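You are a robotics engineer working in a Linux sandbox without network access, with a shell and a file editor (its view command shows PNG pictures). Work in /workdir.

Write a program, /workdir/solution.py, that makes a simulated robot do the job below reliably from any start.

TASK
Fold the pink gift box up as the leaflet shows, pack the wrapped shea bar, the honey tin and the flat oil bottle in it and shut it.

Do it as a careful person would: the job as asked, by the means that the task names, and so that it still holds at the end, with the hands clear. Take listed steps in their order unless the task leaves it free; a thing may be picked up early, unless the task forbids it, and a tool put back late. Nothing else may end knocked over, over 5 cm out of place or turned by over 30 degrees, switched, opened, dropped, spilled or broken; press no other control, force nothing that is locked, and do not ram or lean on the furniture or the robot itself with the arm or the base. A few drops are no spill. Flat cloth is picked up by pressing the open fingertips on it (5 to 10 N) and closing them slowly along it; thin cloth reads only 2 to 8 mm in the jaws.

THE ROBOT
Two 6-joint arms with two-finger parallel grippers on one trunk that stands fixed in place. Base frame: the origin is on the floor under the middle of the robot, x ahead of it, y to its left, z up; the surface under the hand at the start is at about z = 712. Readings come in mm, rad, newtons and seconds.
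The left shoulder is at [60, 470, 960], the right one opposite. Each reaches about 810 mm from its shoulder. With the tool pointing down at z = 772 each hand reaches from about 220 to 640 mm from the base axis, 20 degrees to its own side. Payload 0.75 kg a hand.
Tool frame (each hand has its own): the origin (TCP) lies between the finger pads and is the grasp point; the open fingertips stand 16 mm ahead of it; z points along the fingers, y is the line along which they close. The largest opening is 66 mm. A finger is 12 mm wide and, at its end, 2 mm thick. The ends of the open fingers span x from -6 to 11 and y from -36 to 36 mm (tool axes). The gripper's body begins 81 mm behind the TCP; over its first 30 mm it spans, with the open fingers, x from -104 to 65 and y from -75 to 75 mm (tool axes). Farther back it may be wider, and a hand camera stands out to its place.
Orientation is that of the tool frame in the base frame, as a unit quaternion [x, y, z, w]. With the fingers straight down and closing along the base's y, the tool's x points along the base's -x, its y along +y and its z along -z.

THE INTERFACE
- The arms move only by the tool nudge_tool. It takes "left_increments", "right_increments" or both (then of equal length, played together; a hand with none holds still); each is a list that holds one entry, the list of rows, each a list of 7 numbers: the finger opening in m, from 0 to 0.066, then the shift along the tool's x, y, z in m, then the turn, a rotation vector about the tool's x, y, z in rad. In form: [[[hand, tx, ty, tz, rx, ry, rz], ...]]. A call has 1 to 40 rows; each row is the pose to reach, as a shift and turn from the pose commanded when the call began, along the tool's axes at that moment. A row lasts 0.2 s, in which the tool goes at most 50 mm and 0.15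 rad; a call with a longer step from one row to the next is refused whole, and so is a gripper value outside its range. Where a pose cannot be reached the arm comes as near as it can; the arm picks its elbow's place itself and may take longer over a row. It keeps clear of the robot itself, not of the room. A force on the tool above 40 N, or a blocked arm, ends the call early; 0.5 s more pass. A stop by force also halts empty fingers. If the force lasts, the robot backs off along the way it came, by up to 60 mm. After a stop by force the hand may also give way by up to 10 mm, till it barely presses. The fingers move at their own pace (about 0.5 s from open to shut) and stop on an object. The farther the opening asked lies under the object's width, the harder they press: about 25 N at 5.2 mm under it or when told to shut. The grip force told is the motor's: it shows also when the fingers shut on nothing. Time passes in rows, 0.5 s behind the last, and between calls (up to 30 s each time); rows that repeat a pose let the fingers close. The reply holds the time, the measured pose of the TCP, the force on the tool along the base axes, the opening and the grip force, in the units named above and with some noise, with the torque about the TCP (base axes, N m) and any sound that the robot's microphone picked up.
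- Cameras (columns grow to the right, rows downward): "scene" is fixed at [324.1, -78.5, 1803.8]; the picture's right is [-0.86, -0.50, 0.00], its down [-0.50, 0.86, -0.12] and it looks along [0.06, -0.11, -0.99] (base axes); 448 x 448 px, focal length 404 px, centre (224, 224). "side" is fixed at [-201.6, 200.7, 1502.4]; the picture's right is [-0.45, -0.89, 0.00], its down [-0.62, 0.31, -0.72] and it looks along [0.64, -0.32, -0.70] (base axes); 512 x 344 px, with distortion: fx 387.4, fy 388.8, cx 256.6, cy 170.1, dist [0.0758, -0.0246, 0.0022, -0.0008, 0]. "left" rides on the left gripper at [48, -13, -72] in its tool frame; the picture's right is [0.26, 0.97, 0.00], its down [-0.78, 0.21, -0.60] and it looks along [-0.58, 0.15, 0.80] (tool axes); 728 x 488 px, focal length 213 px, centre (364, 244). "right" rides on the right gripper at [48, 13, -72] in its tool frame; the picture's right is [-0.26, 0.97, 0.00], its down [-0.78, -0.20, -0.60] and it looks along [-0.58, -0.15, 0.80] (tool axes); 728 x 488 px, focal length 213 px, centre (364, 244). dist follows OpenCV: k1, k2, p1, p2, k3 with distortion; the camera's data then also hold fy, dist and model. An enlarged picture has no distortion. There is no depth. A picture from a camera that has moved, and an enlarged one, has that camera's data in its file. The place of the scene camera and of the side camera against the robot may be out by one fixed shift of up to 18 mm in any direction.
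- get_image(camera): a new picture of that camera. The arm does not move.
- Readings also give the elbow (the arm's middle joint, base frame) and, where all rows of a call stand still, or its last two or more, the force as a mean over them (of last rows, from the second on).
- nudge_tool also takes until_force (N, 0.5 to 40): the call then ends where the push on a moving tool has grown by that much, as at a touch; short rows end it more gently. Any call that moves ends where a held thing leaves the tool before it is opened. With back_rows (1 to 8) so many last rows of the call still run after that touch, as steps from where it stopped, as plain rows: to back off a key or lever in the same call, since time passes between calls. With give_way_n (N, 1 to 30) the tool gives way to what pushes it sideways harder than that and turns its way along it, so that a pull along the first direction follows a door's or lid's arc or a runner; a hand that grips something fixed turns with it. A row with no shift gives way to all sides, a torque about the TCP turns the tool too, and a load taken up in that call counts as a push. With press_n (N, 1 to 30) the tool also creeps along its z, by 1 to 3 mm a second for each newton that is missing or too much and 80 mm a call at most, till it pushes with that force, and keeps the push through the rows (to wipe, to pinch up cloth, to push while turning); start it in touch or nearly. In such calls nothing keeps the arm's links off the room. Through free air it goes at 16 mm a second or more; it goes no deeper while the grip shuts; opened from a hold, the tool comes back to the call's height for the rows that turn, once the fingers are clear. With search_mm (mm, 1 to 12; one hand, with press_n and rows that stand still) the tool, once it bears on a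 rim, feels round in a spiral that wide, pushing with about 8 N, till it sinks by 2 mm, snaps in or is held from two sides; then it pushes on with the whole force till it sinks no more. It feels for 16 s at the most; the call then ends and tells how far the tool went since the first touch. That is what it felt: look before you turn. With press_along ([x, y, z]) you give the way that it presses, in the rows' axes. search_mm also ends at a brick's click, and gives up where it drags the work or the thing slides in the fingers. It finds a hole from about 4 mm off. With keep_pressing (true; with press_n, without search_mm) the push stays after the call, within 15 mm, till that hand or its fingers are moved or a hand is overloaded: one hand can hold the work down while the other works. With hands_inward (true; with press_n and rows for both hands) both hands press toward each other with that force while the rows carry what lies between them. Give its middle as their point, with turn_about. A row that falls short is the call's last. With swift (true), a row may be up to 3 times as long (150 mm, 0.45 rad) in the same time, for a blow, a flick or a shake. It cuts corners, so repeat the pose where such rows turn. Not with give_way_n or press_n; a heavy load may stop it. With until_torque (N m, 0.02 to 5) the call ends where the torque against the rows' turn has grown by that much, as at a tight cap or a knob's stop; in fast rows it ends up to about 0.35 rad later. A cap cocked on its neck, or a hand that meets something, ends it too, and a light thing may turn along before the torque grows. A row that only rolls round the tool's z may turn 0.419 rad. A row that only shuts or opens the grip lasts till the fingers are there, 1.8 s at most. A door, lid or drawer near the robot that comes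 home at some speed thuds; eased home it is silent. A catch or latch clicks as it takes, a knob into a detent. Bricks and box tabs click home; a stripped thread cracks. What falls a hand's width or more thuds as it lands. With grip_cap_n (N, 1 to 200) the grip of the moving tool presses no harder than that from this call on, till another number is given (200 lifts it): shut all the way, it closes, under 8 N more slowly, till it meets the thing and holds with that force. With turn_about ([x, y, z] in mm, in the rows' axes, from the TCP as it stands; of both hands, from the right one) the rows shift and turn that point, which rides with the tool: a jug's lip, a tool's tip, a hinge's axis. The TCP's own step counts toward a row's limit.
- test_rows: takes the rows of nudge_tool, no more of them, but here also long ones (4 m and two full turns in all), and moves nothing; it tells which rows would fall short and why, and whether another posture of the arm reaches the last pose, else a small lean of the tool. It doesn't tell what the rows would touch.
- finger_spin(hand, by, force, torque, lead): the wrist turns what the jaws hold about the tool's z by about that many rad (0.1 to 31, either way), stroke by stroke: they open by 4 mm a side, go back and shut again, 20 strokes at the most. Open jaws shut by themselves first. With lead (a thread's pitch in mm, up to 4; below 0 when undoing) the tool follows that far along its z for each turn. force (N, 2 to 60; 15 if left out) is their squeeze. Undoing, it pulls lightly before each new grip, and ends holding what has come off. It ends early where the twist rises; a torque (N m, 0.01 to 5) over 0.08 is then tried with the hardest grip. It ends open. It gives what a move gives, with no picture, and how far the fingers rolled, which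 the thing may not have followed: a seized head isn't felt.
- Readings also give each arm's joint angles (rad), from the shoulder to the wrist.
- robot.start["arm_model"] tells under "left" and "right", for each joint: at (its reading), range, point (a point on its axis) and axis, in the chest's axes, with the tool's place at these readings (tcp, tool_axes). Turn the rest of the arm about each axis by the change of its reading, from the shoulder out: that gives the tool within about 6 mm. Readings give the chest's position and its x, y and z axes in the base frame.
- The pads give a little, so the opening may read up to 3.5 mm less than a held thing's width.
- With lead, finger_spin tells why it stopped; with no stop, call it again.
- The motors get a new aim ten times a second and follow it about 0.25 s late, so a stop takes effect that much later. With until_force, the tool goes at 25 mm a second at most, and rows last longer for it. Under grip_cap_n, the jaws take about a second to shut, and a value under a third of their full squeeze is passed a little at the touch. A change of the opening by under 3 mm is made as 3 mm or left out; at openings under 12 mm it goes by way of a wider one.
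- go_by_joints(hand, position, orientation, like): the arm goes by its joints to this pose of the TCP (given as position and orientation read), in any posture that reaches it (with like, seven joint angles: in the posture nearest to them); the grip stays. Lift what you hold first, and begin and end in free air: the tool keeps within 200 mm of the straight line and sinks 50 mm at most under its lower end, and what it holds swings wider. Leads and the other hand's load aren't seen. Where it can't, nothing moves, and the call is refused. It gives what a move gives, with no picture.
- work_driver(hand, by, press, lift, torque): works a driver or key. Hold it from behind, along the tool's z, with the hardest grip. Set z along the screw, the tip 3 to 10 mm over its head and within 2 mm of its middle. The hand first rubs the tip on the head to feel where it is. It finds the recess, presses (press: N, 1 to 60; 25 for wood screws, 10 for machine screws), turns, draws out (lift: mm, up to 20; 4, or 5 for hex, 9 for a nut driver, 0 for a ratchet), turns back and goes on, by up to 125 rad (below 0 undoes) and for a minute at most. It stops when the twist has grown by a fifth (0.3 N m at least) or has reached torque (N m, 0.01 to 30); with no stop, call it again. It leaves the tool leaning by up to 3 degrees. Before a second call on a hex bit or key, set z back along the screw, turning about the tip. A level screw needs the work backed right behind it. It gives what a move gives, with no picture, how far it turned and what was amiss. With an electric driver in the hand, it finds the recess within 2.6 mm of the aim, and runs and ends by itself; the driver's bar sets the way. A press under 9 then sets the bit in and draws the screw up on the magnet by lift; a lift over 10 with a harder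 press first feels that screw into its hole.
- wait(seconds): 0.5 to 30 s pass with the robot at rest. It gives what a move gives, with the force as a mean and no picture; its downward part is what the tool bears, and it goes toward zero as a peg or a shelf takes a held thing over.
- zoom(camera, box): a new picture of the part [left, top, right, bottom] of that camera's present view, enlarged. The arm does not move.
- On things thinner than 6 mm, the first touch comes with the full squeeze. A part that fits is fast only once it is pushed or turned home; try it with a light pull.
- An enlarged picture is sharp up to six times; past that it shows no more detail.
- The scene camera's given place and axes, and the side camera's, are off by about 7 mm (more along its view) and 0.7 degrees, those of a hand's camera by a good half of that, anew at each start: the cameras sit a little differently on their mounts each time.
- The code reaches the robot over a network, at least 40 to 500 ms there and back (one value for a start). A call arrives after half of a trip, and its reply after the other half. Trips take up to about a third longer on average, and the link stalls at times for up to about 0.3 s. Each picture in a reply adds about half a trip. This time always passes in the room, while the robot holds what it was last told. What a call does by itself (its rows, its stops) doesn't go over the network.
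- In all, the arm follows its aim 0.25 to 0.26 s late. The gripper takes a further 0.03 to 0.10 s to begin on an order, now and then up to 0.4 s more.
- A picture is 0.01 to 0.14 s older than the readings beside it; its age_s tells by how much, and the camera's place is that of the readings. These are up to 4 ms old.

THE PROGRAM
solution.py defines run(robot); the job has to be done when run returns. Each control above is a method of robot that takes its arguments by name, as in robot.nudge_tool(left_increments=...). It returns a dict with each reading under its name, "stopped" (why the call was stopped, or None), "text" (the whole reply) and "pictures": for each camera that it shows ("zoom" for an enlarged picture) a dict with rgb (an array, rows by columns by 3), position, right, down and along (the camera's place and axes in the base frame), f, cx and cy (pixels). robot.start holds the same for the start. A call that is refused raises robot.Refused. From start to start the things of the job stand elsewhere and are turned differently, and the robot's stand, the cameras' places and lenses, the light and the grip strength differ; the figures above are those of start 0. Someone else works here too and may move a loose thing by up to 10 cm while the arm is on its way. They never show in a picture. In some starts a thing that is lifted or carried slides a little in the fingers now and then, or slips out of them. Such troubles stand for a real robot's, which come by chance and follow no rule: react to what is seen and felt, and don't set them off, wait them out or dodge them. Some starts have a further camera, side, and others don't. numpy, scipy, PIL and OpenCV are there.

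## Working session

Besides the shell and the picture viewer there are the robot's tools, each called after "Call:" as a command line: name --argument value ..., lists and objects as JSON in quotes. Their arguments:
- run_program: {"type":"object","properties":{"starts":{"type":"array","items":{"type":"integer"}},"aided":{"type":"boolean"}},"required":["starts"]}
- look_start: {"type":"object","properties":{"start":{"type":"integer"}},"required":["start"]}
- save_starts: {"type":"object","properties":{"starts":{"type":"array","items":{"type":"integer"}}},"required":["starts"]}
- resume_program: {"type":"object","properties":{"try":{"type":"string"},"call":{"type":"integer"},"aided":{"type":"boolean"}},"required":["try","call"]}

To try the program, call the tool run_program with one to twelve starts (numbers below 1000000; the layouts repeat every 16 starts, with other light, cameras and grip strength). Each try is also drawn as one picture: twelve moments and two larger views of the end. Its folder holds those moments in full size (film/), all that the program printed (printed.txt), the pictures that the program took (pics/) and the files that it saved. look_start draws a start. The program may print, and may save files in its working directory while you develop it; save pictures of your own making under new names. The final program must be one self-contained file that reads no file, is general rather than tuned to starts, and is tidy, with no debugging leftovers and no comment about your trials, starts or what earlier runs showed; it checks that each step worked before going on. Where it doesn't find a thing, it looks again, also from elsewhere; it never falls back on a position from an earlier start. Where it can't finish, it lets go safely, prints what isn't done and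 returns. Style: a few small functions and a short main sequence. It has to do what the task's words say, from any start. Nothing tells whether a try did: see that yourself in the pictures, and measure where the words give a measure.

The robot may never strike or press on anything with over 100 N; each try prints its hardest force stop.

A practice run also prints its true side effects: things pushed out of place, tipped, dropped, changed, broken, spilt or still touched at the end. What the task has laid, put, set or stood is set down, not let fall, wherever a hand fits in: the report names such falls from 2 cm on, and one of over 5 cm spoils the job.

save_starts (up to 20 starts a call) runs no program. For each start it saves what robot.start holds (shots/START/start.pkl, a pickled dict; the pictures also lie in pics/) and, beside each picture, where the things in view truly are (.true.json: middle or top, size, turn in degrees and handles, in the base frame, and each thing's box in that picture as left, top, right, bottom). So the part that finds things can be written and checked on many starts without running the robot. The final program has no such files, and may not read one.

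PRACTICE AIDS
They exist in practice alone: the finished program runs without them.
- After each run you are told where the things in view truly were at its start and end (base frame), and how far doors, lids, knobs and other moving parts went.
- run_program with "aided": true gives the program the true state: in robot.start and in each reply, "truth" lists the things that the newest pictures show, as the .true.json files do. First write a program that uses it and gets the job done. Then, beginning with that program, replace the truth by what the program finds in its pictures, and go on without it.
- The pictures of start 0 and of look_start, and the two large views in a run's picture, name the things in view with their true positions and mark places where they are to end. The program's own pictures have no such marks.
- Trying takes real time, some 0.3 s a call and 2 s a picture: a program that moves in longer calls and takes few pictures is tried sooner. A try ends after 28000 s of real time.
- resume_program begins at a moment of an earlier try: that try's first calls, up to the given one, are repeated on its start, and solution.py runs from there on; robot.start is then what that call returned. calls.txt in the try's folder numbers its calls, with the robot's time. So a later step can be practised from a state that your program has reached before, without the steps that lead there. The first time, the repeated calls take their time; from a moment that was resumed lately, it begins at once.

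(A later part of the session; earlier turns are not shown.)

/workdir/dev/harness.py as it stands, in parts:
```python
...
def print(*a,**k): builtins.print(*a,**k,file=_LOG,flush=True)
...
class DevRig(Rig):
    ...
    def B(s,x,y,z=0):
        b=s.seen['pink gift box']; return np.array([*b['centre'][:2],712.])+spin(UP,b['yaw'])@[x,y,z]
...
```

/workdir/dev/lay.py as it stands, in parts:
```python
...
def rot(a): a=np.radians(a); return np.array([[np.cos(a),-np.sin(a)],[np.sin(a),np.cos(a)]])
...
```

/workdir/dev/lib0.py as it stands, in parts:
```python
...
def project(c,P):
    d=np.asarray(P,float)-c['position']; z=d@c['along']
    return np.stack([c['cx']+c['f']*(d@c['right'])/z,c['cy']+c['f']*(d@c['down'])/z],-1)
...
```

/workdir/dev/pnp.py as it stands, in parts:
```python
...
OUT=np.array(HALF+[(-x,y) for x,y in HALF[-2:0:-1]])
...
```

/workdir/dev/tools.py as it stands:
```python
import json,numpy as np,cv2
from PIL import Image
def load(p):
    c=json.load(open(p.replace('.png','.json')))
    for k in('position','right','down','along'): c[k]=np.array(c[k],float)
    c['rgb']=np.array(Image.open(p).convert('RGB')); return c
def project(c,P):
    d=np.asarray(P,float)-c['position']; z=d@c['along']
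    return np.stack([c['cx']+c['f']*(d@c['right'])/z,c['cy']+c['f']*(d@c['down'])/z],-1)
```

Call:
run_program --starts '[0,1,2,4,6,8,9,11,12,13]' --aided true

```text
start 0: the program ran to its end; ended at 125 s after 56 calls; force stops 0; side effects: none; picture: runs/056_start0/film.png
truly, at the start (base frame, mm): pink gift box middle [268.0, -178.0, 713.0], turned -177.0 degrees; wrapped shea bar middle [585.0, -80.0, 722.0], turned 46.0 degrees; pink gift box inside top [268.0, -179.0, 715.0], turned -177.0 degrees; honey tin middle [344.0, 89.0, 722.0], turned 95.0 degrees; flat oil bottle middle [454.0, 18.0, 721.0], turned 121.0 degrees; pink gift box left front ear middle [374.0, -75.0, 713.0], turned to -0.0 degrees (shut 90.0, open 0.0); pink gift box left back ear middle [383.0, -268.0, 713.0], turned to 0.0 degrees (shut 90.0, open 0.0); blue dish middle [346.0, 220.0, 719.0], turned 0.0 degrees; pink gift box left side middle [379.0, -172.0, 713.0], turned to 0.0 degrees (shut 90.0, open 0.0); pink gift box inner wall middle [261.0, -28.0, 713.0], turned to 0.0 degrees (shut 90.0, open 0.0); pink gift box left lid wing middle [377.0, -362.0, 713.0], turned to 0.0 degrees (shut 90.0, open 0.0); pink gift box wall top middle [262.0, -55.0, 713.0], turned to -0.0 degrees (shut 90.0, open 0.0); pink gift box front wall middle [264.0, -82.0, 713.0], turned to -0.0 degrees (shut 90.0, open 0.0); pink gift box back wall middle [273.0, -273.0, 713.0], turned to -0.0 degrees (shut 90.0, open 0.0); pink gift box lid middle [277.0, -364.0, 713.0], turned to -0.0 degrees (shut 90.0, open 0.0); white bowl middle [406.0, 350.0, 744.0], turned 0.0 degrees
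truly, at the end (base frame, mm): pink gift box middle [268.0, -178.0, 713.0], turned -177.0 degrees; wrapped shea bar middle [585.0, -80.0, 722.0], turned 46.0 degrees; pink gift box inside top [268.0, -179.0, 715.0], turned -177.0 degrees; honey tin middle [344.0, 89.0, 722.0], turned 95.0 degrees; flat oil bottle middle [454.0, 18.0, 721.0], turned 121.0 degrees; beeswax candle middle [246.0, 335.0, 732.0], turned 0.0 degrees; red candle cup middle [246.0, 415.0, 727.0], turned 0.0 degrees; pink gift box lid middle [277.0, -364.0, 713.0], turned to -0.0 degrees (shut 90.0, open 0.0); pink gift box lid flap middle [281.0, -450.0, 713.0], turned to 0.0 degrees (shut 90.0, open 0.0); pink gift box right lid wing middle [177.0, -371.0, 713.0], turned to 0.0 degrees (shut 90.0, open 0.0); white bowl middle [406.0, 350.0, 744.0], turned 0.0 degrees; pink gift box left lid wing middle [377.0, -362.0, 713.0], turned to 0.0 degrees (shut 90.0, open 0.0); pink gift box back wall middle [273.0, -273.0, 713.0], turned to -0.0 degrees (shut 90.0, open 0.0); pink gift box right back ear middle [162.0, -278.0, 713.0], turned to 0.0 degrees (shut 90.0, open 0.0); copper spoon middle [246.0, 558.0, 720.0], turned 90.0 degrees; warmer base middle [396.0, 540.0, 722.0], turned -90.0 degrees
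truly, parts that move: pink gift box left front ear turns from 90 (shut) to 0 (open) degrees: -0 at the start, -0 to -0 on the way, -0 at the end; pink gift box left back ear turns from 90 (shut) to 0 (open) degrees: 0 at the start, 0 to 0 on the way, 0 at the end; pink gift box left side turns from 90 (shut) to 0 (open) degrees: 0 at the start, 0 to 0 on the way, 0 at the end; pink gift box inner wall turns from 90 (shut) to 0 (open) degrees: 0 at the start, 0 to 0 on the way, 0 at the end; pink gift box left lid wing turns from 90 (shut) to 0 (open) degrees: 0 at the start, 0 to 0 on the way, 0 at the end; pink gift box wall top turns from 90 (shut) to 0 (open) degrees: -0 at the start, -0 to -0 on the way, -0 at the end; pink gift box front wall turns from 90 (shut) to 0 (open) degrees: -0 at the start, -0 to -0 on the way, -0 at the end; pink gift box back wall turns from 90 (shut) to 0 (open) degrees: -0 at the start, -0 to -0 on the way, -0 at the end

start 1: the program ran to its end; ended at 138 s after 59 calls; force stops 0; side effects: none; picture: runs/056_start1/film.png
truly, at the start (base frame, mm): pink gift box middle [341.0, -232.0, 713.0], turned -114.0 degrees; wrapped shea bar middle [492.0, -30.0, 722.0], turned 173.0 degrees; pink gift box inside top [342.0, -233.0, 715.0], turned -114.0 degrees; honey tin middle [327.0, 35.0, 722.0], turned -100.0 degrees; flat oil bottle middle [465.0, 92.0, 721.0], turned 133.0 degrees; pink gift box back wall middle [428.0, -271.0, 713.0], turned to -0.0 degrees (shut 90.0, open 0.0); pink gift box right back ear middle [383.0, -372.0, 713.0], turned to 0.0 degrees (shut 90.0, open 0.0); pink gift box lid middle [511.0, -308.0, 713.0], turned to 0.0 degrees (shut 90.0, open 0.0); pink gift box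 right lid wing middle [473.0, -401.0, 713.0], turned to 0.0 degrees (shut 90.0, open 0.0); pink gift box right side middle [296.0, -333.0, 713.0], turned to 0.0 degrees (shut 90.0, open 0.0); pink gift box left back ear middle [473.0, -170.0, 713.0], turned to 0.0 degrees (shut 90.0, open 0.0); pink gift box lid flap middle [589.0, -344.0, 713.0], turned to 0.0 degrees (shut 90.0, open 0.0); pink gift box left lid wing middle [554.0, -218.0, 713.0], turned to 0.0 degrees (shut 90.0, open 0.0); pink gift box left side middle [386.0, -131.0, 713.0], turned to 0.0 degrees (shut 90.0, open 0.0); blue dish middle [346.0, 220.0, 719.0], turned 0.0 degrees; leaflet middle [486.0, -603.0, 845.0], turned -177.0 degrees
truly, at the end (base frame, mm): pink gift box middle [341.0, -232.0, 713.0], turned -114.0 degrees; wrapped shea bar middle [492.0, -30.0, 722.0], turned 173.0 degrees; pink gift box inside top [342.0, -233.0, 715.0], turned -114.0 degrees; honey tin middle [327.0, 35.0, 722.0], turned -100.0 degrees; flat oil bottle middle [465.0, 92.0, 721.0], turned 133.0 degrees; beeswax candle middle [246.0, 335.0, 732.0], turned 0.0 degrees; red candle cup middle [246.0, 415.0, 727.0], turned 0.0 degrees; pink gift box right side middle [296.0, -333.0, 713.0], turned to 0.0 degrees (shut 90.0, open 0.0); white bowl middle [406.0, 350.0, 744.0], turned 0.0 degrees; pink gift box right front ear middle [207.0, -293.0, 713.0], turned to -0.0 degrees (shut 90.0, open 0.0); pink gift box right back ear middle [383.0, -372.0, 713.0], turned to 0.0 degrees (shut 90.0, open 0.0); copper spoon middle [246.0, 558.0, 720.0], turned 90.0 degrees; warmer base middle [396.0, 540.0, 722.0], turned -90.0 degrees; blue dish middle [346.0, 220.0, 719.0], turned 0.0 degrees; pink gift box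 front wall middle [253.0, -193.0, 713.0], turned to -0.0 degrees (shut 90.0, open 0.0); pink gift box right lid wing middle [473.0, -401.0, 713.0], turned to 0.0 degrees (shut 90.0, open 0.0)
truly, parts that move: pink gift box back wall turns from 90 (shut) to 0 (open) degrees: -0 at the start, -0 to -0 on the way, -0 at the end; pink gift box right back ear turns from 90 (shut) to 0 (open) degrees: 0 at the start, 0 to 0 on the way, 0 at the end; pink gift box lid turns from 90 (shut) to 0 (open) degrees: 0 at the start, 0 to 0 on the way, 0 at the end; pink gift box right lid wing turns from 90 (shut) to 0 (open) degrees: 0 at the start, 0 to 0 on the way, 0 at the end; pink gift box right side turns from 90 (shut) to 0 (open) degrees: 0 at the start, 0 to 0 on the way, 0 at the end; pink gift box left back ear turns from 90 (shut) to 0 (open) degrees: 0 at the start, 0 to 0 on the way, 0 at the end; pink gift box lid flap turns from 90 (shut) to 0 (open) degrees: 0 at the start, 0 to 0 on the way, 0 at the end; pink gift box left lid wing turns from 90 (shut) to 0 (open) degrees: 0 at the start, 0 to 0 on the way, 0 at the end

start 2: the program ran to its end; ended at 122 s after 55 calls; force stops 0; side effects: none; picture: runs/056_start2/film.png
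truly, at the start (base frame, mm): pink gift box middle [463.0, -35.0, 713.0], turned -170.0 degrees; wrapped shea bar middle [518.0, 186.0, 722.0], turned 138.0 degrees; pink gift box inside top [463.0, -36.0, 715.0], turned -170.0 degrees; honey tin middle [280.0, 159.0, 722.0], turned 118.0 degrees; flat oil bottle middle [364.0, 183.0, 721.0], turned -158.0 degrees; pink gift box right side middle [354.0, -53.0, 713.0], turned to 0.0 degrees (shut 90.0, open 0.0); pink gift box right front ear middle [338.0, 43.0, 713.0], turned to -0.0 degrees (shut 90.0, open 0.0); pink gift box right back ear middle [370.0, -147.0, 713.0], turned to 0.0 degrees (shut 90.0, open 0.0); pink gift box front wall middle [447.0, 60.0, 713.0], turned to -0.0 degrees (shut 90.0, open 0.0); pink gift box wall top middle [442.0, 87.0, 713.0], turned to -0.0 degrees (shut 90.0, open 0.0); pink gift box back wall middle [479.0, -129.0, 713.0], turned to -0.0 degrees (shut 90.0, open 0.0); pink gift box inner wall middle [438.0, 113.0, 713.0], turned to 0.0 degrees (shut 90.0, open 0.0); pink gift box right lid wing middle [396.0, -238.0, 713.0], turned to 0.0 degrees (shut 90.0, open 0.0); blue dish middle [396.0, 370.0, 719.0], turned 0.0 degrees; pink gift box lid middle [494.0, -218.0, 713.0], turned to 0.0 degrees (shut 90.0, open 0.0); pink gift box left side middle [572.0, -16.0, 713.0], turned to 0.0 degrees (shut 90.0, open 0.0)
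truly, at the end (base frame, mm): pink gift box middle [463.0, -35.0, 713.0], turned -170.0 degrees; wrapped shea bar middle [518.0, 186.0, 722.0], turned 138.0 degrees; pink gift box inside top [463.0, -36.0, 715.0], turned -170.0 degrees; honey tin middle [280.0, 159.0, 722.0], turned 118.0 degrees; flat oil bottle middle [364.0, 183.0, 721.0], turned -158.0 degrees; beeswax candle middle [296.0, 485.0, 732.0], turned 0.0 degrees; blue dish middle [396.0, 370.0, 719.0], turned 0.0 degrees; red candle cup middle [296.0, 565.0, 727.0], turned 0.0 degrees; white bowl middle [456.0, 500.0, 744.0], turned 0.0 degrees; pink gift box right lid wing middle [396.0, -238.0, 713.0], turned to 0.0 degrees (shut 90.0, open 0.0); pink gift box lid flap middle [509.0, -303.0, 713.0], turned to 0.0 degrees (shut 90.0, open 0.0); pink gift box right back ear middle [370.0, -147.0, 713.0], turned to 0.0 degrees (shut 90.0, open 0.0); leaflet middle [611.0, -465.0, 845.0], turned -156.0 degrees; pink gift box lid middle [494.0, -218.0, 713.0], turned to 0.0 degrees (shut 90.0, open 0.0); copper spoon middle [296.0, 708.0, 720.0], turned 90.0 degrees
truly, parts that move: pink gift box right side turns from 90 (shut) to 0 (open) degrees: 0 at the start, 0 to 0 on the way, 0 at the end; pink gift box right front ear turns from 90 (shut) to 0 (open) degrees: -0 at the start, -0 to -0 on the way, -0 at the end; pink gift box right back ear turns from 90 (shut) to 0 (open) degrees: 0 at the start, 0 to 0 on the way, 0 at the end; pink gift box front wall turns from 90 (shut) to 0 (open) degrees: -0 at the start, -0 to -0 on the way, -0 at the end; pink gift box wall top turns from 90 (shut) to 0 (open) degrees: -0 at the start, -0 to -0 on the way, -0 at the end; pink gift box back wall turns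 from 90 (shut) to 0 (open) degrees: -0 at the start, -0 to -0 on the way, -0 at the end; pink gift box inner wall turns from 90 (shut) to 0 (open) degrees: 0 at the start, 0 to 0 on the way, 0 at the end; pink gift box right lid wing turns from 90 (shut) to 0 (open) degrees: 0 at the start, 0 to 0 on the way, 0 at the end

start 4: the program ran to its end; ended at 110 s after 55 calls; force stops 0; side effects: none; picture: runs/056_start4/film.png
truly, at the start (base frame, mm): pink gift box middle [397.0, -73.0, 713.0], turned -144.0 degrees; wrapped shea bar middle [581.0, 112.0, 722.0], turned -85.0 degrees; pink gift box inside top [398.0, -74.0, 715.0], turned -144.0 degrees; honey tin middle [249.0, 153.0, 722.0], turned -113.0 degrees; flat oil bottle middle [379.0, 171.0, 721.0], turned 109.0 degrees; pink gift box back wall middle [454.0, -150.0, 713.0], turned to -0.0 degrees (shut 90.0, open 0.0); pink gift box right back ear middle [364.0, -215.0, 713.0], turned to 0.0 degrees (shut 90.0, open 0.0); pink gift box right side middle [308.0, -139.0, 713.0], turned to 0.0 degrees (shut 90.0, open 0.0); pink gift box lid middle [507.0, -223.0, 713.0], turned to -0.0 degrees (shut 90.0, open 0.0); pink gift box right lid wing middle [429.0, -285.0, 713.0], turned to 0.0 degrees (shut 90.0, open 0.0); pink gift box front wall middle [340.0, 4.0, 713.0], turned to -0.0 degrees (shut 90.0, open 0.0); pink gift box right front ear middle [250.0, -60.0, 713.0], turned to -0.0 degrees (shut 90.0, open 0.0); pink gift box left back ear middle [542.0, -84.0, 713.0], turned to 0.0 degrees (shut 90.0, open 0.0); pink gift box left side middle [486.0, -7.0, 713.0], turned to 0.0 degrees (shut 90.0, open 0.0); pink gift box wall top middle [324.0, 26.0, 713.0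], turned to -0.0 degrees (shut 90.0, open 0.0); pink gift box left lid wing middle [590.0, -166.0, 713.0], turned to 0.0 degrees (shut 90.0, open 0.0)
truly, at the end (base frame, mm): pink gift box middle [397.0, -73.0, 713.0], turned -144.0 degrees; wrapped shea bar middle [581.0, 112.0, 722.0], turned -85.0 degrees; pink gift box inside top [398.0, -74.0, 715.0], turned -144.0 degrees; honey tin middle [249.0, 153.0, 722.0], turned -113.0 degrees; flat oil bottle middle [379.0, 171.0, 721.0], turned 109.0 degrees; beeswax candle middle [246.0, 435.0, 732.0], turned 0.0 degrees; red candle cup middle [246.0, 515.0, 727.0], turned 0.0 degrees; white bowl middle [406.0, 450.0, 744.0], turned 0.0 degrees; blue dish middle [346.0, 320.0, 719.0], turned 0.0 degrees; pink gift box right lid wing middle [429.0, -285.0, 713.0], turned to 0.0 degrees (shut 90.0, open 0.0); pink gift box right back ear middle [364.0, -215.0, 713.0], turned to 0.0 degrees (shut 90.0, open 0.0); pink gift box right side middle [308.0, -139.0, 713.0], turned to 0.0 degrees (shut 90.0, open 0.0); warmer base middle [396.0, 640.0, 722.0], turned -90.0 degrees; copper spoon middle [246.0, 658.0, 720.0], turned 90.0 degrees; leaflet middle [573.0, -557.0, 845.0], turned -165.0 degrees; pink gift box lid middle [507.0, -223.0, 713.0], turned to -0.0 degrees (shut 90.0, open 0.0)
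truly, parts that move: pink gift box back wall turns from 90 (shut) to 0 (open) degrees: -0 at the start, -0 to -0 on the way, -0 at the end; pink gift box right back ear turns from 90 (shut) to 0 (open) degrees: 0 at the start, 0 to 0 on the way, 0 at the end; pink gift box right side turns from 90 (shut) to 0 (open) degrees: 0 at the start, 0 to 0 on the way, 0 at the end; pink gift box lid turns from 90 (shut) to 0 (open) degrees: -0 at the start, -0 to -0 on the way, -0 at the end; pink gift box right lid wing turns from 90 (shut) to 0 (open) degrees: 0 at the start, 0 to 0 on the way, 0 at the end; pink gift box front wall turns from 90 (shut) to 0 (open) degrees: -0 at the start, -0 to -0 on the way, -0 at the end; pink gift box right front ear turns from 90 (shut) to 0 (open) degrees: -0 at the start, -0 to -0 on the way, -0 at the end; pink gift box left back ear turns from 90 (shut) to 0 (open) degrees: 0 at the start, 0 to 0 on the way, 0 at the end

start 6: the program ran to its end; ended at 139 s after 55 calls; force stops 0; side effects: none; picture: runs/056_start6/film.png
truly, at the start (base frame, mm): pink gift box middle [352.0, -36.0, 713.0], turned 141.0 degrees; wrapped shea bar middle [418.0, 197.0, 722.0], turned -70.0 degrees; pink gift box inside top [351.0, -37.0, 715.0], turned 141.0 degrees; honey tin middle [323.0, 207.0, 722.0], turned 21.0 degrees; flat oil bottle middle [604.0, 98.0, 721.0], turned 26.0 degrees; pink gift box back wall middle [292.0, -111.0, 713.0], turned to -0.0 degrees (shut 90.0, open 0.0); pink gift box left back ear middle [379.0, -179.0, 713.0], turned to 0.0 degrees (shut 90.0, open 0.0); pink gift box left side middle [439.0, -105.0, 713.0], turned to -0.0 degrees (shut 90.0, open 0.0); pink gift box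 lid middle [236.0, -181.0, 713.0], turned to -0.0 degrees (shut 90.0, open 0.0); pink gift box left lid wing middle [312.0, -246.0, 713.0], turned to 0.0 degrees (shut 90.0, open 0.0); pink gift box right back ear middle [207.0, -41.0, 713.0], turned to 0.0 degrees (shut 90.0, open 0.0); pink gift box right side middle [266.0, 33.0, 713.0], turned to 0.0 degrees (shut 90.0, open 0.0); pink gift box right lid wing middle [156.0, -121.0, 713.0], turned to 0.0 degrees (shut 90.0, open 0.0); pink gift box front wall middle [412.0, 39.0, 713.0], turned to -0.0 degrees (shut 90.0, open 0.0); blue dish middle [396.0, 320.0, 719.0], turned 0.0 degrees; pink gift box left front ear middle [499.0, -29.0, 713.0], turned to -0.0 degrees (shut 90.0, open 0.0)
truly, at the end (base frame, mm): pink gift box middle [352.0, -36.0, 713.0], turned 141.0 degrees; wrapped shea bar middle [418.0, 197.0, 722.0], turned -70.0 degrees; pink gift box inside top [351.0, -37.0, 715.0], turned 141.0 degrees; honey tin middle [323.0, 207.0, 722.0], turned 21.0 degrees; flat oil bottle middle [604.0, 98.0, 721.0], turned 26.0 degrees; beeswax candle middle [296.0, 435.0, 732.0], turned 0.0 degrees; red candle cup middle [296.0, 515.0, 727.0], turned 0.0 degrees; blue dish middle [396.0, 320.0, 719.0], turned 0.0 degrees; pink gift box left lid wing middle [312.0, -246.0, 713.0], turned to 0.0 degrees (shut 90.0, open 0.0); white bowl middle [456.0, 450.0, 744.0], turned 0.0 degrees; pink gift box lid flap middle [182.0, -248.0, 713.0], turned to 0.0 degrees (shut 90.0, open 0.0); leaflet middle [527.0, -548.0, 845.0], turned -164.0 degrees; pink gift box lid middle [236.0, -181.0, 713.0], turned to -0.0 degrees (shut 90.0, open 0.0); pink gift box left back ear middle [379.0, -179.0, 713.0], turned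 to 0.0 degrees (shut 90.0, open 0.0); copper spoon middle [296.0, 658.0, 720.0], turned 90.0 degrees; pink gift box back wall middle [292.0, -111.0, 713.0], turned to -0.0 degrees (shut 90.0, open 0.0)
truly, parts that move: pink gift box back wall turns from 90 (shut) to 0 (open) degrees: -0 at the start, -0 to -0 on the way, -0 at the end; pink gift box left back ear turns from 90 (shut) to 0 (open) degrees: 0 at the start, 0 to 0 on the way, 0 at the end; pink gift box left side turns from 90 (shut) to 0 (open) degrees: -0 at the start, -0 to -0 on the way, -0 at the end; pink gift box lid turns from 90 (shut) to 0 (open) degrees: -0 at the start, -0 to -0 on the way, -0 at the end; pink gift box left lid wing turns from 90 (shut) to 0 (open) degrees: 0 at the start, 0 to 0 on the way, 0 at the end; pink gift box right back ear turns from 90 (shut) to 0 (open) degrees: 0 at the start, 0 to 0 on the way, 0 at the end; pink gift box right side turns from 90 (shut) to 0 (open) degrees: 0 at the start, 0 to 0 on the way, 0 at the end; pink gift box right lid wing turns from 90 (shut) to 0 (open) degrees: 0 at the start, 0 to 0 on the way, 0 at the end

start 8: the program ran to its end; ended at 121 s after 55 calls; force stops 0; side effects: none; picture: runs/056_start8/film.png
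truly, at the start (base frame, mm): pink gift box middle [322.0, -179.0, 713.0], turned -87.0 degrees; wrapped shea bar middle [472.0, 17.0, 722.0], turned 130.0 degrees; pink gift box inside top [324.0, -179.0, 715.0], turned -87.0 degrees; honey tin middle [606.0, 204.0, 722.0], turned 92.0 degrees; flat oil bottle middle [327.0, 31.0, 721.0], turned 132.0 degrees; pink gift box back wall middle [418.0, -175.0, 713.0], turned to -0.0 degrees (shut 90.0, open 0.0); pink gift box right side middle [327.0, -290.0, 713.0], turned to 0.0 degrees (shut 90.0, open 0.0); pink gift box right back ear middle [422.0, -285.0, 713.0], turned to 0.0 degrees (shut 90.0, open 0.0); pink gift box left side middle [317.0, -69.0, 713.0], turned to 0.0 degrees (shut 90.0, open 0.0); pink gift box left back ear middle [412.0, -64.0, 713.0], turned to 0.0 degrees (shut 90.0, open 0.0); pink gift box lid middle [508.0, -170.0, 713.0], turned to 0.0 degrees (shut 90.0, open 0.0); pink gift box front wall middle [226.0, -184.0, 713.0], turned to -0.0 degrees (shut 90.0, open 0.0); blue dish middle [346.0, 270.0, 719.0], turned 0.0 degrees; pink gift box right lid wing middle [516.0, -270.0, 713.0], turned to 0.0 degrees (shut 90.0, open 0.0); pink gift box wall top middle [199.0, -185.0, 713.0], turned to -0.0 degrees (shut 90.0, open 0.0); pink gift box right front ear middle [230.0, -294.0, 713.0], turned to -0.0 degrees (shut 90.0, open 0.0)
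truly, at the end (base frame, mm): pink gift box middle [322.0, -179.0, 713.0], turned -87.0 degrees; wrapped shea bar middle [472.0, 17.0, 722.0], turned 130.0 degrees; pink gift box inside top [324.0, -179.0, 715.0], turned -87.0 degrees; honey tin middle [606.0, 204.0, 722.0], turned 92.0 degrees; flat oil bottle middle [327.0, 31.0, 721.0], turned 132.0 degrees; beeswax candle middle [246.0, 385.0, 732.0], turned 0.0 degrees; red candle cup middle [246.0, 465.0, 727.0], turned 0.0 degrees; white bowl middle [406.0, 400.0, 744.0], turned 0.0 degrees; pink gift box right front ear middle [230.0, -294.0, 713.0], turned to -0.0 degrees (shut 90.0, open 0.0); pink gift box right side middle [327.0, -290.0, 713.0], turned to 0.0 degrees (shut 90.0, open 0.0); blue dish middle [346.0, 270.0, 719.0], turned 0.0 degrees; leaflet middle [500.0, -515.0, 845.0], turned -163.0 degrees; pink gift box right back ear middle [422.0, -285.0, 713.0], turned to 0.0 degrees (shut 90.0, open 0.0); pink gift box front wall middle [226.0, -184.0, 713.0], turned to -0.0 degrees (shut 90.0, open 0.0); copper spoon middle [246.0, 608.0, 720.0], turned 90.0 degrees; pink gift box wall top middle [199.0, -185.0, 713.0], turned to -0.0 degrees (shut 90.0, open 0.0)
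truly, parts that move: pink gift box back wall turns from 90 (shut) to 0 (open) degrees: -0 at the start, -0 to -0 on the way, -0 at the end; pink gift box right side turns from 90 (shut) to 0 (open) degrees: 0 at the start, 0 to 0 on the way, 0 at the end; pink gift box right back ear turns from 90 (shut) to 0 (open) degrees: 0 at the start, 0 to 0 on the way, 0 at the end; pink gift box left side turns from 90 (shut) to 0 (open) degrees: 0 at the start, 0 to 0 on the way, 0 at the end; pink gift box left back ear turns from 90 (shut) to 0 (open) degrees: 0 at the start, 0 to 0 on the way, 0 at the end; pink gift box lid turns from 90 (shut) to 0 (open) degrees: 0 at the start, 0 to 0 on the way, 0 at the end; pink gift box front wall turns from 90 (shut) to 0 (open) degrees: -0 at the start, -0 to -0 on the way, -0 at the end; pink gift box right lid wing turns from 90 (shut) to 0 (open) degrees: 0 at the start, 0 to 0 on the way, 0 at the end

start 9: the program ran to its end; ended at 126 s after 56 calls; force stops 0; side effects: none; picture: runs/056_start9/film.png
truly, at the start (base frame, mm): pink gift box middle [328.0, -71.0, 713.0], turned 154.0 degrees; wrapped shea bar middle [330.0, 143.0, 722.0], turned -8.0 degrees; pink gift box inside top [327.0, -72.0, 715.0], turned 154.0 degrees; honey tin middle [547.0, -70.0, 722.0], turned -81.0 degrees; flat oil bottle middle [590.0, 99.0, 721.0], turned -30.0 degrees; pink gift box back wall middle [286.0, -157.0, 713.0], turned to -0.0 degrees (shut 90.0, open 0.0); blue dish middle [346.0, 220.0, 719.0], turned 0.0 degrees; pink gift box left back ear middle [386.0, -205.0, 713.0], turned to 0.0 degrees (shut 90.0, open 0.0); pink gift box left side middle [428.0, -119.0, 713.0], turned to 0.0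 degrees (shut 90.0, open 0.0); pink gift box lid middle [247.0, -239.0, 713.0], turned to 0.0 degrees (shut 90.0, open 0.0); pink gift box inner wall middle [393.0, 64.0, 713.0], turned to 0.0 degrees (shut 90.0, open 0.0); pink gift box right back ear middle [187.0, -109.0, 713.0], turned to 0.0 degrees (shut 90.0, open 0.0); white bowl middle [406.0, 350.0, 744.0], turned 0.0 degrees; pink gift box right side middle [228.0, -23.0, 713.0], turned to 0.0 degrees (shut 90.0, open 0.0); pink gift box front wall middle [370.0, 15.0, 713.0], turned to -0.0 degrees (shut 90.0, open 0.0); pink gift box left lid wing middle [336.0, -285.0, 713.0], turned to 0.0 degrees (shut 90.0, open 0.0)
truly, at the end (base frame, mm): pink gift box middle [328.0, -71.0, 713.0], turned 154.0 degrees; wrapped shea bar middle [330.0, 143.0, 722.0], turned -8.0 degrees; pink gift box inside top [327.0, -72.0, 715.0], turned 154.0 degrees; honey tin middle [547.0, -70.0, 722.0], turned -81.0 degrees; flat oil bottle middle [590.0, 99.0, 721.0], turned -30.0 degrees; beeswax candle middle [246.0, 335.0, 732.0], turned 0.0 degrees; red candle cup middle [246.0, 415.0, 727.0], turned 0.0 degrees; white bowl middle [406.0, 350.0, 744.0], turned 0.0 degrees; pink gift box lid flap middle [210.0, -316.0, 713.0], turned to 0.0 degrees (shut 90.0, open 0.0); pink gift box left lid wing middle [336.0, -285.0, 713.0], turned to 0.0 degrees (shut 90.0, open 0.0); copper spoon middle [246.0, 558.0, 720.0], turned 90.0 degrees; pink gift box lid middle [247.0, -239.0, 713.0], turned to 0.0 degrees (shut 90.0, open 0.0); warmer base middle [396.0, 540.0, 722.0], turned -90.0 degrees; blue dish middle [346.0, 220.0, 719.0], turned 0.0 degrees; pink gift box right lid wing middle [156.0, -198.0, 713.0], turned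 to 0.0 degrees (shut 90.0, open 0.0); pink gift box left back ear middle [386.0, -205.0, 713.0], turned to 0.0 degrees (shut 90.0, open 0.0)
truly, parts that move: pink gift box back wall turns from 90 (shut) to 0 (open) degrees: -0 at the start, -0 to -0 on the way, -0 at the end; pink gift box left back ear turns from 90 (shut) to 0 (open) degrees: 0 at the start, 0 to 0 on the way, 0 at the end; pink gift box left side turns from 90 (shut) to 0 (open) degrees: 0 at the start, 0 to 0 on the way, 0 at the end; pink gift box lid turns from 90 (shut) to 0 (open) degrees: 0 at the start, 0 to 0 on the way, 0 at the end; pink gift box inner wall turns from 90 (shut) to 0 (open) degrees: 0 at the start, 0 to 0 on the way, 0 at the end; pink gift box right back ear turns from 90 (shut) to 0 (open) degrees: 0 at the start, 0 to 0 on the way, 0 at the end; pink gift box right side turns from 90 (shut) to 0 (open) degrees: 0 at the start, 0 to 0 on the way, 0 at the end; pink gift box front wall turns from 90 (shut) to 0 (open) degrees: -0 at the start, -0 to -0 on the way, -0 at the end

start 11: the program ran to its end; ended at 120 s after 55 calls; force stops 0; side effects: none; picture: runs/056_start11/film.png
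truly, at the start (base frame, mm): pink gift box middle [337.0, -211.0, 713.0], turned -33.0 degrees; wrapped shea bar middle [250.0, 22.0, 722.0], turned 174.0 degrees; pink gift box inside top [338.0, -210.0, 715.0], turned -33.0 degrees; honey tin middle [364.0, 112.0, 722.0], turned 56.0 degrees; flat oil bottle middle [506.0, 66.0, 721.0], turned 43.0 degrees; pink gift box back wall middle [389.0, -131.0, 713.0], turned to -0.0 degrees (shut 90.0, open 0.0); pink gift box right back ear middle [482.0, -191.0, 713.0], turned to 0.0 degrees (shut 90.0, open 0.0); pink gift box right side middle [430.0, -271.0, 713.0], turned to 0.0 degrees (shut 90.0, open 0.0); pink gift box left back ear middle [296.0, -71.0, 713.0], turned to 0.0 degrees (shut 90.0, open 0.0); pink gift box left side middle [244.0, -151.0, 713.0], turned to 0.0 degrees (shut 90.0, open 0.0); pink gift box lid middle [438.0, -55.0, 713.0], turned to 0.0 degrees (shut 90.0, open 0.0); pink gift box front wall middle [285.0, -291.0, 713.0], turned to -0.0 degrees (shut 90.0, open 0.0); blue dish middle [346.0, 220.0, 719.0], turned 0.0 degrees; pink gift box right lid wing middle [524.0, -107.0, 713.0], turned to 0.0 degrees (shut 90.0, open 0.0); pink gift box left lid wing middle [356.0, 2.0, 713.0], turned to 0.0 degrees (shut 90.0, open 0.0); pink gift box wall top middle [270.0, -314.0, 713.0], turned to -0.0 degrees (shut 90.0, open 0.0)
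truly, at the end (base frame, mm): pink gift box middle [337.0, -211.0, 713.0], turned -33.0 degrees; wrapped shea bar middle [250.0, 22.0, 722.0], turned 174.0 degrees; pink gift box inside top [338.0, -210.0, 715.0], turned -33.0 degrees; honey tin middle [364.0, 112.0, 722.0], turned 56.0 degrees; flat oil bottle middle [506.0, 66.0, 721.0], turned 43.0 degrees; beeswax candle middle [246.0, 335.0, 732.0], turned 0.0 degrees; red candle cup middle [246.0, 415.0, 727.0], turned 0.0 degrees; pink gift box inner wall middle [256.0, -337.0, 713.0], turned to 0.0 degrees (shut 90.0, open 0.0); pink gift box wall top middle [270.0, -314.0, 713.0], turned to -0.0 degrees (shut 90.0, open 0.0); white bowl middle [406.0, 350.0, 744.0], turned 0.0 degrees; pink gift box front wall middle [285.0, -291.0, 713.0], turned to -0.0 degrees (shut 90.0, open 0.0); pink gift box right front ear middle [377.0, -353.0, 713.0], turned to -0.0 degrees (shut 90.0, open 0.0); copper spoon middle [246.0, 558.0, 720.0], turned 90.0 degrees; warmer base middle [396.0, 540.0, 722.0], turned -90.0 degrees; pink gift box left front ear middle [191.0, -233.0, 713.0], turned to -0.0 degrees (shut 90.0, open 0.0); blue dish middle [346.0, 220.0, 719.0], turned 0.0 degrees
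truly, parts that move: pink gift box back wall turns from 90 (shut) to 0 (open) degrees: -0 at the start, -0 to -0 on the way, -0 at the end; pink gift box right back ear turns from 90 (shut) to 0 (open) degrees: 0 at the start, 0 to 0 on the way, 0 at the end; pink gift box right side turns from 90 (shut) to 0 (open) degrees: 0 at the start, 0 to 0 on the way, 0 at the end; pink gift box left back ear turns from 90 (shut) to 0 (open) degrees: 0 at the start, 0 to 0 on the way, 0 at the end; pink gift box left side turns from 90 (shut) to 0 (open) degrees: 0 at the start, 0 to 0 on the way, 0 at the end; pink gift box lid turns from 90 (shut) to 0 (open) degrees: 0 at the start, 0 to 0 on the way, 0 at the end; pink gift box front wall turns from 90 (shut) to 0 (open) degrees: -0 at the start, -0 to -0 on the way, -0 at the end; pink gift box right lid wing turns from 90 (shut) to 0 (open) degrees: 0 at the start, 0 to 0 on the way, 0 at the end

start 12: the program ran to its end; ended at 123 s after 55 calls; force stops 0; side effects: none; picture: runs/056_start12/film.png
truly, at the start (base frame, mm): pink gift box middle [285.0, -49.0, 713.0], turned 142.0 degrees; wrapped shea bar middle [629.0, 103.0, 722.0], turned 57.0 degrees; pink gift box inside top [284.0, -51.0, 715.0], turned 142.0 degrees; honey tin middle [326.0, 203.0, 722.0], turned -168.0 degrees; flat oil bottle middle [518.0, 197.0, 721.0], turned -112.0 degrees; pink gift box left side middle [372.0, -118.0, 713.0], turned to -0.0 degrees (shut 90.0, open 0.0); pink gift box left back ear middle [313.0, -193.0, 713.0], turned to 0.0 degrees (shut 90.0, open 0.0); pink gift box left front ear middle [433.0, -41.0, 713.0], turned to -0.0 degrees (shut 90.0, open 0.0); pink gift box back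 wall middle [226.0, -124.0, 713.0], turned to -0.0 degrees (shut 90.0, open 0.0); pink gift box front wall middle [345.0, 26.0, 713.0], turned to -0.0 degrees (shut 90.0, open 0.0); pink gift box wall top middle [362.0, 47.0, 713.0], turned to -0.0 degrees (shut 90.0, open 0.0); blue dish middle [346.0, 320.0, 719.0], turned 0.0 degrees; pink gift box inner wall middle [379.0, 68.0, 713.0], turned to -0.0 degrees (shut 90.0, open 0.0); pink gift box right front ear middle [259.0, 96.0, 713.0], turned to -0.0 degrees (shut 90.0, open 0.0); pink gift box left lid wing middle [247.0, -260.0, 713.0], turned to 0.0 degrees (shut 90.0, open 0.0); pink gift box right side middle [199.0, 19.0, 713.0], turned to 0.0 degrees (shut 90.0, open 0.0)
truly, at the end (base frame, mm): pink gift box middle [285.0, -49.0, 713.0], turned 142.0 degrees; wrapped shea bar middle [629.0, 103.0, 722.0], turned 57.0 degrees; pink gift box inside top [284.0, -51.0, 715.0], turned 142.0 degrees; honey tin middle [326.0, 203.0, 722.0], turned -168.0 degrees; flat oil bottle middle [518.0, 197.0, 721.0], turned -112.0 degrees; beeswax candle middle [246.0, 435.0, 732.0], turned 0.0 degrees; red candle cup middle [246.0, 515.0, 727.0], turned 0.0 degrees; white bowl middle [406.0, 450.0, 744.0], turned 0.0 degrees; blue dish middle [346.0, 320.0, 719.0], turned 0.0 degrees; pink gift box left lid wing middle [247.0, -260.0, 713.0], turned to 0.0 degrees (shut 90.0, open 0.0); pink gift box lid flap middle [117.0, -263.0, 713.0], turned to 0.0 degrees (shut 90.0, open 0.0); pink gift box left back ear middle [313.0, -193.0, 713.0], turned to 0.0 degrees (shut 90.0, open 0.0); pink gift box lid middle [170.0, -195.0, 713.0], turned to -0.0 degrees (shut 90.0, open 0.0); leaflet middle [560.0, -543.0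, 845.0], turned -164.0 degrees; warmer base middle [396.0, 640.0, 722.0], turned -90.0 degrees; pink gift box back wall middle [226.0, -124.0, 713.0], turned to -0.0 degrees (shut 90.0, open 0.0)
truly, parts that move: pink gift box left side turns from 90 (shut) to 0 (open) degrees: -0 at the start, -0 to -0 on the way, -0 at the end; pink gift box left back ear turns from 90 (shut) to 0 (open) degrees: 0 at the start, 0 to 0 on the way, 0 at the end; pink gift box left front ear turns from 90 (shut) to 0 (open) degrees: -0 at the start, -0 to -0 on the way, -0 at the end; pink gift box back wall turns from 90 (shut) to 0 (open) degrees: -0 at the start, -0 to -0 on the way, -0 at the end; pink gift box front wall turns from 90 (shut) to 0 (open) degrees: -0 at the start, -0 to -0 on the way, -0 at the end; pink gift box wall top turns from 90 (shut) to 0 (open) degrees: -0 at the start, -0 to -0 on the way, -0 at the end; pink gift box inner wall turns from 90 (shut) to 0 (open) degrees: -0 at the start, -0 to -0 on the way, -0 at the end; pink gift box right front ear turns from 90 (shut) to 0 (open) degrees: -0 at the start, -0 to -0 on the way, -0 at the end

start 13: the program ran to its end; ended at 148 s after 56 calls; force stops 0; side effects: none; picture: runs/056_start13/film.png
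truly, at the start (base frame, mm): pink gift box middle [337.0, -132.0, 713.0], turned -147.0 degrees; wrapped shea bar middle [593.0, 91.0, 722.0], turned -87.0 degrees; pink gift box inside top [338.0, -134.0, 715.0], turned -147.0 degrees; honey tin middle [468.0, 29.0, 722.0], turned 45.0 degrees; flat oil bottle middle [499.0, 124.0, 721.0], turned 51.0 degrees; blue dish middle [396.0, 270.0, 719.0], turned 0.0 degrees; pink gift box left front ear middle [377.0, 9.0, 713.0], turned to -0.0 degrees (shut 90.0, open 0.0); beeswax candle middle [296.0, 385.0, 732.0], turned 0.0 degrees; pink gift box right side middle [244.0, -192.0, 713.0], turned to 0.0 degrees (shut 90.0, open 0.0); pink gift box back wall middle [389.0, -213.0, 713.0], turned to -0.0 degrees (shut 90.0, open 0.0); white bowl middle [456.0, 400.0, 744.0], turned 0.0 degrees; pink gift box inner wall middle [256.0, -6.0, 713.0], turned to 0.0 degrees (shut 90.0, open 0.0); pink gift box front wall middle [285.0, -52.0, 713.0], turned to -0.0 degrees (shut 90.0, open 0.0); pink gift box right back ear middle [295.0, -272.0, 713.0], turned to 0.0 degrees (shut 90.0, open 0.0); pink gift box wall top middle [270.0, -29.0, 713.0], turned to -0.0 degrees (shut 90.0, open 0.0); pink gift box right front ear middle [191.0, -110.0, 713.0], turned to -0.0 degrees (shut 90.0, open 0.0)
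truly, at the end (base frame, mm): pink gift box middle [337.0, -132.0, 713.0], turned -147.0 degrees; wrapped shea bar middle [593.0, 91.0, 722.0], turned -87.0 degrees; pink gift box inside top [338.0, -134.0, 715.0], turned -147.0 degrees; honey tin middle [468.0, 29.0, 722.0], turned 45.0 degrees; flat oil bottle middle [499.0, 124.0, 721.0], turned 51.0 degrees; beeswax candle middle [296.0, 385.0, 732.0], turned 0.0 degrees; red candle cup middle [296.0, 465.0, 727.0], turned 0.0 degrees; pink gift box right lid wing middle [355.0, -346.0, 713.0], turned to 0.0 degrees (shut 90.0, open 0.0); pink gift box right back ear middle [295.0, -272.0, 713.0], turned to 0.0 degrees (shut 90.0, open 0.0); white bowl middle [456.0, 400.0, 744.0], turned 0.0 degrees; blue dish middle [396.0, 270.0, 719.0], turned 0.0 degrees; pink gift box right side middle [244.0, -192.0, 713.0], turned to 0.0 degrees (shut 90.0, open 0.0); pink gift box lid middle [438.0, -289.0, 713.0], turned to -0.0 degrees (shut 90.0, open 0.0); copper spoon middle [296.0, 608.0, 720.0], turned 90.0 degrees; pink gift box back wall middle [389.0, -213.0, 713.0], turned to -0.0 degrees (shut 90.0, open 0.0); pink gift box lid flap middle [484.0, -361.0, 713.0], turned to 0.0 degrees (shut 90.0, open 0.0)
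truly, parts that move: pink gift box left front ear turns from 90 (shut) to 0 (open) degrees: -0 at the start, -0 to -0 on the way, -0 at the end; pink gift box right side turns from 90 (shut) to 0 (open) degrees: 0 at the start, 0 to 0 on the way, 0 at the end; pink gift box back wall turns from 90 (shut) to 0 (open) degrees: -0 at the start, -0 to -0 on the way, -0 at the end; pink gift box inner wall turns from 90 (shut) to 0 (open) degrees: 0 at the start, 0 to 0 on the way, 0 at the end; pink gift box front wall turns from 90 (shut) to 0 (open) degrees: -0 at the start, -0 to -0 on the way, -0 at the end; pink gift box right back ear turns from 90 (shut) to 0 (open) degrees: 0 at the start, 0 to 0 on the way, 0 at the end; pink gift box wall top turns from 90 (shut) to 0 (open) degrees: -0 at the start, -0 to -0 on the way, -0 at the end; pink gift box right front ear turns from 90 (shut) to 0 (open) degrees: -0 at the start, -0 to -0 on the way, -0 at the end
```

```bash
cd /workdir; cat runs/056*/log.txt | grep -E "skip|TEXT|stop" | cut -c1-200 | head -30
```

```text
skip left 0 40 135
skip right 0 40 135
skip right 0 40 135
skip left 0 40 135
skip right 0 40 135
skip left 0 40 135
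skip right 0 40 135
skip left 0 40 135
skip right 0 40 135
skip left 0 40 135
skip right 0 40 135
skip left 0 40 135
skip right 0 40 135
skip left 0 40 135
skip right 0 40 135
skip left 0 40 135
skip right 0 40 135
skip left 0 40 135
skip right 0 40 135
```

```bash
cd /workdir; cat > /tmp/a.py <<'E'
import pickle,numpy as np,cv2,glob
out=[]
for run in sorted(glob.glob('runs/056*')):
    data,st=pickle.load(open(f'{run}/data.pkl','rb'))
    print(run,[d['pic']['rgb'].shape for d in data[:3]],[round(d['pic']['f']) for d in data[:3]],len(data))
    out.append(cv2.resize(data[2]['pic']['rgb'],(340,340),interpolation=cv2.INTER_AREA))
im=np.vstack([np.hstack(out[:5]),np.hstack(out[5:])])
cv2.imwrite('/tmp/m.png',im[...,::-1])
E
python3 /tmp/a.py
```

```text
runs/056_start0 [(448, 448, 3), (448, 448, 3), (448, 448, 3)] [404, 611, 928] 18
runs/056_start1 [(448, 448, 3), (448, 448, 3), (448, 448, 3)] [417, 612, 924] 19
runs/056_start11 [(448, 448, 3), (448, 448, 3), (448, 448, 3)] [372, 627, 964] 18
runs/056_start12 [(448, 448, 3), (448, 448, 3), (448, 448, 3)] [357, 627, 958] 18
runs/056_start13 [(448, 448, 3), (448, 448, 3), (448, 448, 3)] [368, 598, 883] 18
runs/056_start2 [(448, 448, 3), (448, 448, 3), (448, 448, 3)] [351, 621, 914] 18
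runs/056_start4 [(448, 448, 3), (448, 448, 3), (448, 448, 3)] [339, 613, 932] 18
runs/056_start6 [(448, 448, 3), (448, 448, 3), (448, 448, 3)] [344, 616, 905] 18
runs/056_start8 [(448, 448, 3), (448, 448, 3), (448, 448, 3)] [427, 580, 851] 18
runs/056_start9 [(448, 448, 3), (448, 448, 3), (448, 448, 3)] [510, 813, 1234] 18
```

View /tmp/m.png

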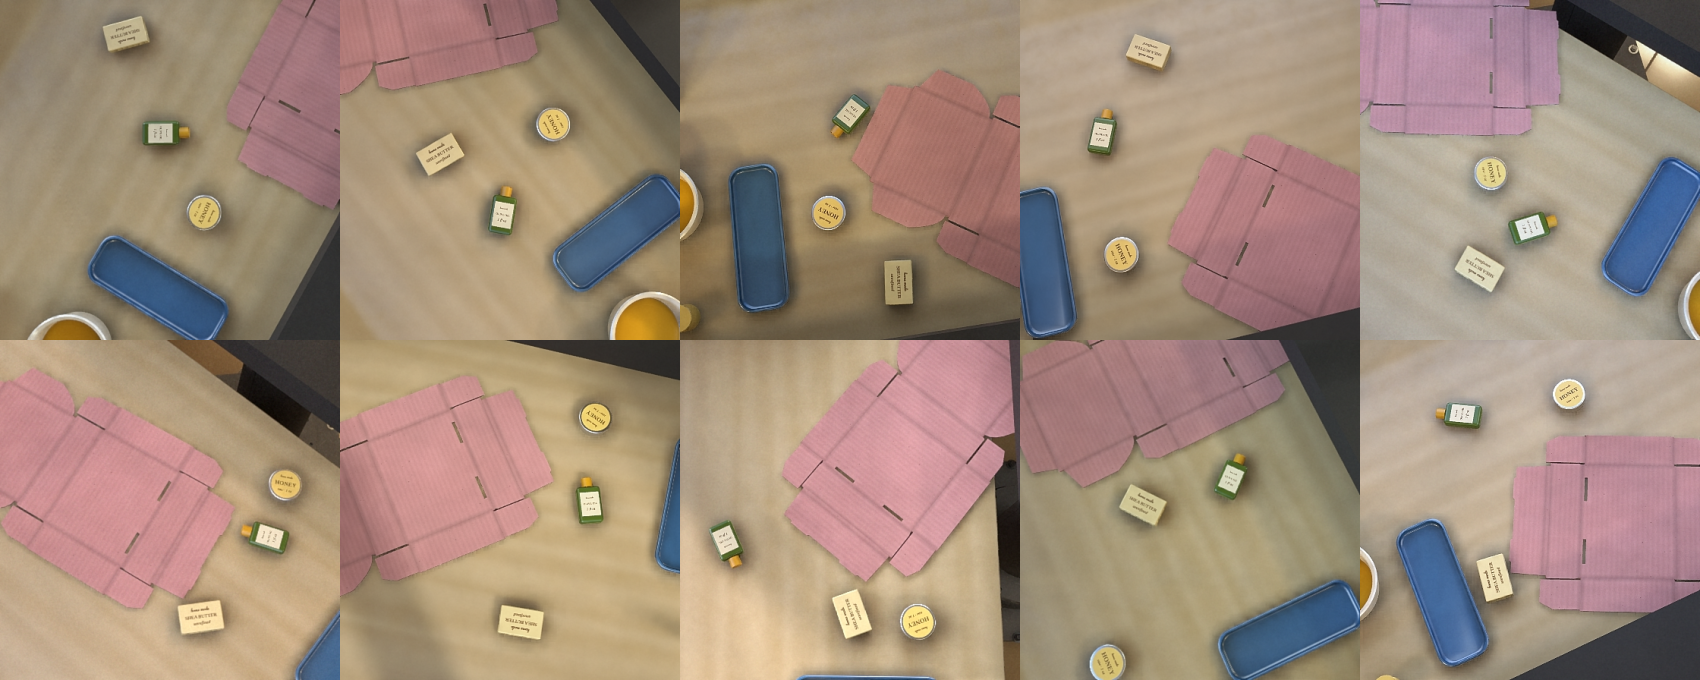

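```bash
cd /workdir; cat > /tmp/a.py <<'E'
import pickle,numpy as np,cv2,glob,sys
sys.path.insert(0,'dev')
from pnp import *
from lay import rot
np.set_printoptions(precision=2,suppress=True,linewidth=200)
for run in sorted(glob.glob('runs/056*')):
    data,st=pickle.load(open(f'{run}/data.pkl','rb'))
    for cam in('scene','left','right'):
        A=[];B=[]
        for d in data:
            if d['cam']!=cam or d['tag'] not in('zoom','box'): continue
            c=d['pic'];b=d['truth']['pink gift box'];l=np.log(cv2.GaussianBlur(c['rgb'].astype(np.float32),(0,0),.7)+8)
            g=np.mgrid[-200:200:6,-240:360:6].reshape(2,-1).T.astype(float)
            ds=np.array([cv2.pointPolygonTest(OUT.astype(np.float32),tuple(p),True) for p in g])
            uv=project(c,np.c_[g@rot(b['yaw']).T+b['centre'][:2],np.full(len(g),714)]).astype(int);H,W=l.shape[:2]
            ok=(uv>=0).all(1)&(uv[:,0]<W)&(uv[:,1]<(H if cam=='scene' else 200))
            s=l[uv[ok,1],uv[ok,0]];s=np.c_[s[:,0]-s[:,1],s[:,2]-s[:,1],np.exp(s[:,0])-8]
            A.append(s[ds[ok]>25]);B.append(s[(ds[ok]<-25)&(ds[ok]>-50)])
        A=np.vstack(A);B=np.vstack(B);pk=lambda s:np.minimum(s[:,0]+s[:,1],1.3*s[:,0])
        print(run[9:],cam[:2],'card',np.median(A,0),np.percentile(pk(A),[3,50]),'table',np.median(B,0),np.percentile(pk(B),[50,95]))
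E
python3 /tmp/a.py
```

```text
start0 sc card [  0.29   0.05 155.13] [0.29 0.34] table [  0.08  -0.2  142.17] [-0.11  0.01]
start0 le card [  0.33   0.03 165.01] [0.16 0.36] table [  0.11  -0.13 144.92] [-0.03  0.03]
start0 ri card [  0.31   0.04 157.74] [-0.    0.36] table [  0.08  -0.09 143.57] [-0.02  0.03]
start1 sc card [  0.33  -0.01 174.14] [0.3  0.33] table [  0.12  -0.23 162.69] [-0.12  0.07]
start1 le card [  0.35  -0.01 189.46] [0.32 0.35] table [  0.12  -0.19 178.  ] [-0.07  0.06]
start1 ri card [  0.33  -0.02 183.29] [0.1  0.31] table [  0.09  -0.18 175.32] [-0.07  0.28]
start11 sc card [  0.35  -0.08 164.95] [0.24 0.27] table [  0.12  -0.23 157.45] [-0.12 -0.02]
start11 le card [  0.4   -0.09 190.77] [0.27 0.31] table [  0.16  -0.22 173.64] [-0.07  0.16]
start11 ri card [  0.34  -0.08 174.76] [0.24 0.27] table [  0.1   -0.19 169.18] [-0.08  0.03]
start12 sc card [  0.32   0.04 166.32] [0.02 0.36] table [  0.11  -0.18 167.63] [-0.07  0.03]
start12 le card [  0.26   0.1  180.44] [-0.07  0.34] table [  0.04  -0.04 167.09] [-0.03  0.07]
start12 ri card [  0.28   0.06 179.26] [-0.03  0.34] table [  0.07  -0.08 186.73] [-0.02  0.31]
start13 sc card [  0.23   0.13 186.47] [0.26 0.3 ] table [  0.04  -0.1  178.29] [-0.06  0.03]
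start13 le card [  0.26   0.12 203.74] [0.28 0.33] table [  0.06  -0.06 195.81] [-0.02  0.34]
start13 ri card [  0.23   0.12 203.  ] [0.26 0.3 ] table [  0.02  -0.08 193.24] [-0.05  0.  ]
start2 sc card [  0.34   0.01 208.36] [0.32 0.35] table [  0.13  -0.2  195.19] [-0.07 -0.05]
start2 le card [  0.3    0.04 198.45] [0.32 0.34] table [  0.08  -0.15 182.12] [-0.07  0.  ]
start2 ri card [  0.29   0.04 183.5 ] [0.31 0.33] table [  0.07  -0.17 179.01] [-0.08 -0.  ]
start4 sc card [  0.32  -0.02 203.23] [0.27 0.3 ] table [  0.12  -0.27 186.15] [-0.15 -0.12]
start4 le card [  0.31  -0.04 217.95] [0.24 0.27] table [  0.12  -0.25 207.59] [-0.12 -0.04]
start4 ri card [  0.33  -0.04 251.93] [0.18 0.29] table [  0.14  -0.26 246.02] [-0.11 -0.01]
start6 sc card [  0.3    0.03 214.49] [0.3  0.34] table [  0.11  -0.2  198.74] [-0.09  0.03]
start6 le card [  0.32   0.05 193.84] [0.27 0.37] table [  0.1   -0.08 180.04] [0.01 0.13]
start6 ri card [  0.33   0.02 241.26] [0.3  0.35] table [  0.13  -0.15 224.08] [-0.02  0.14]
start8 sc card [  0.27   0.01 163.35] [0.26 0.29] table [  0.06  -0.2  154.21] [-0.15 -0.02]
start8 le card [  0.32  -0.04 191.84] [0.25 0.28] table [  0.1   -0.22 179.19] [-0.11  0.03]
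start8 ri card [  0.29  -0.01 171.25] [0.26 0.29] table [  0.07  -0.17 166.01] [-0.09 -0.  ]
start9 sc card [  0.28   0.09 187.3 ] [-0.02  0.35] table [  0.07  -0.11 181.78] [-0.03 -0.01]
start9 le card [  0.27   0.08 185.76] [0.28 0.34] table [  0.06  -0.08 185.  ] [-0.05  0.1 ]
start9 ri card [  0.27   0.09 195.69] [0.29 0.35] table [  0.06  -0.06 194.48] [-0.01  0.19]
```

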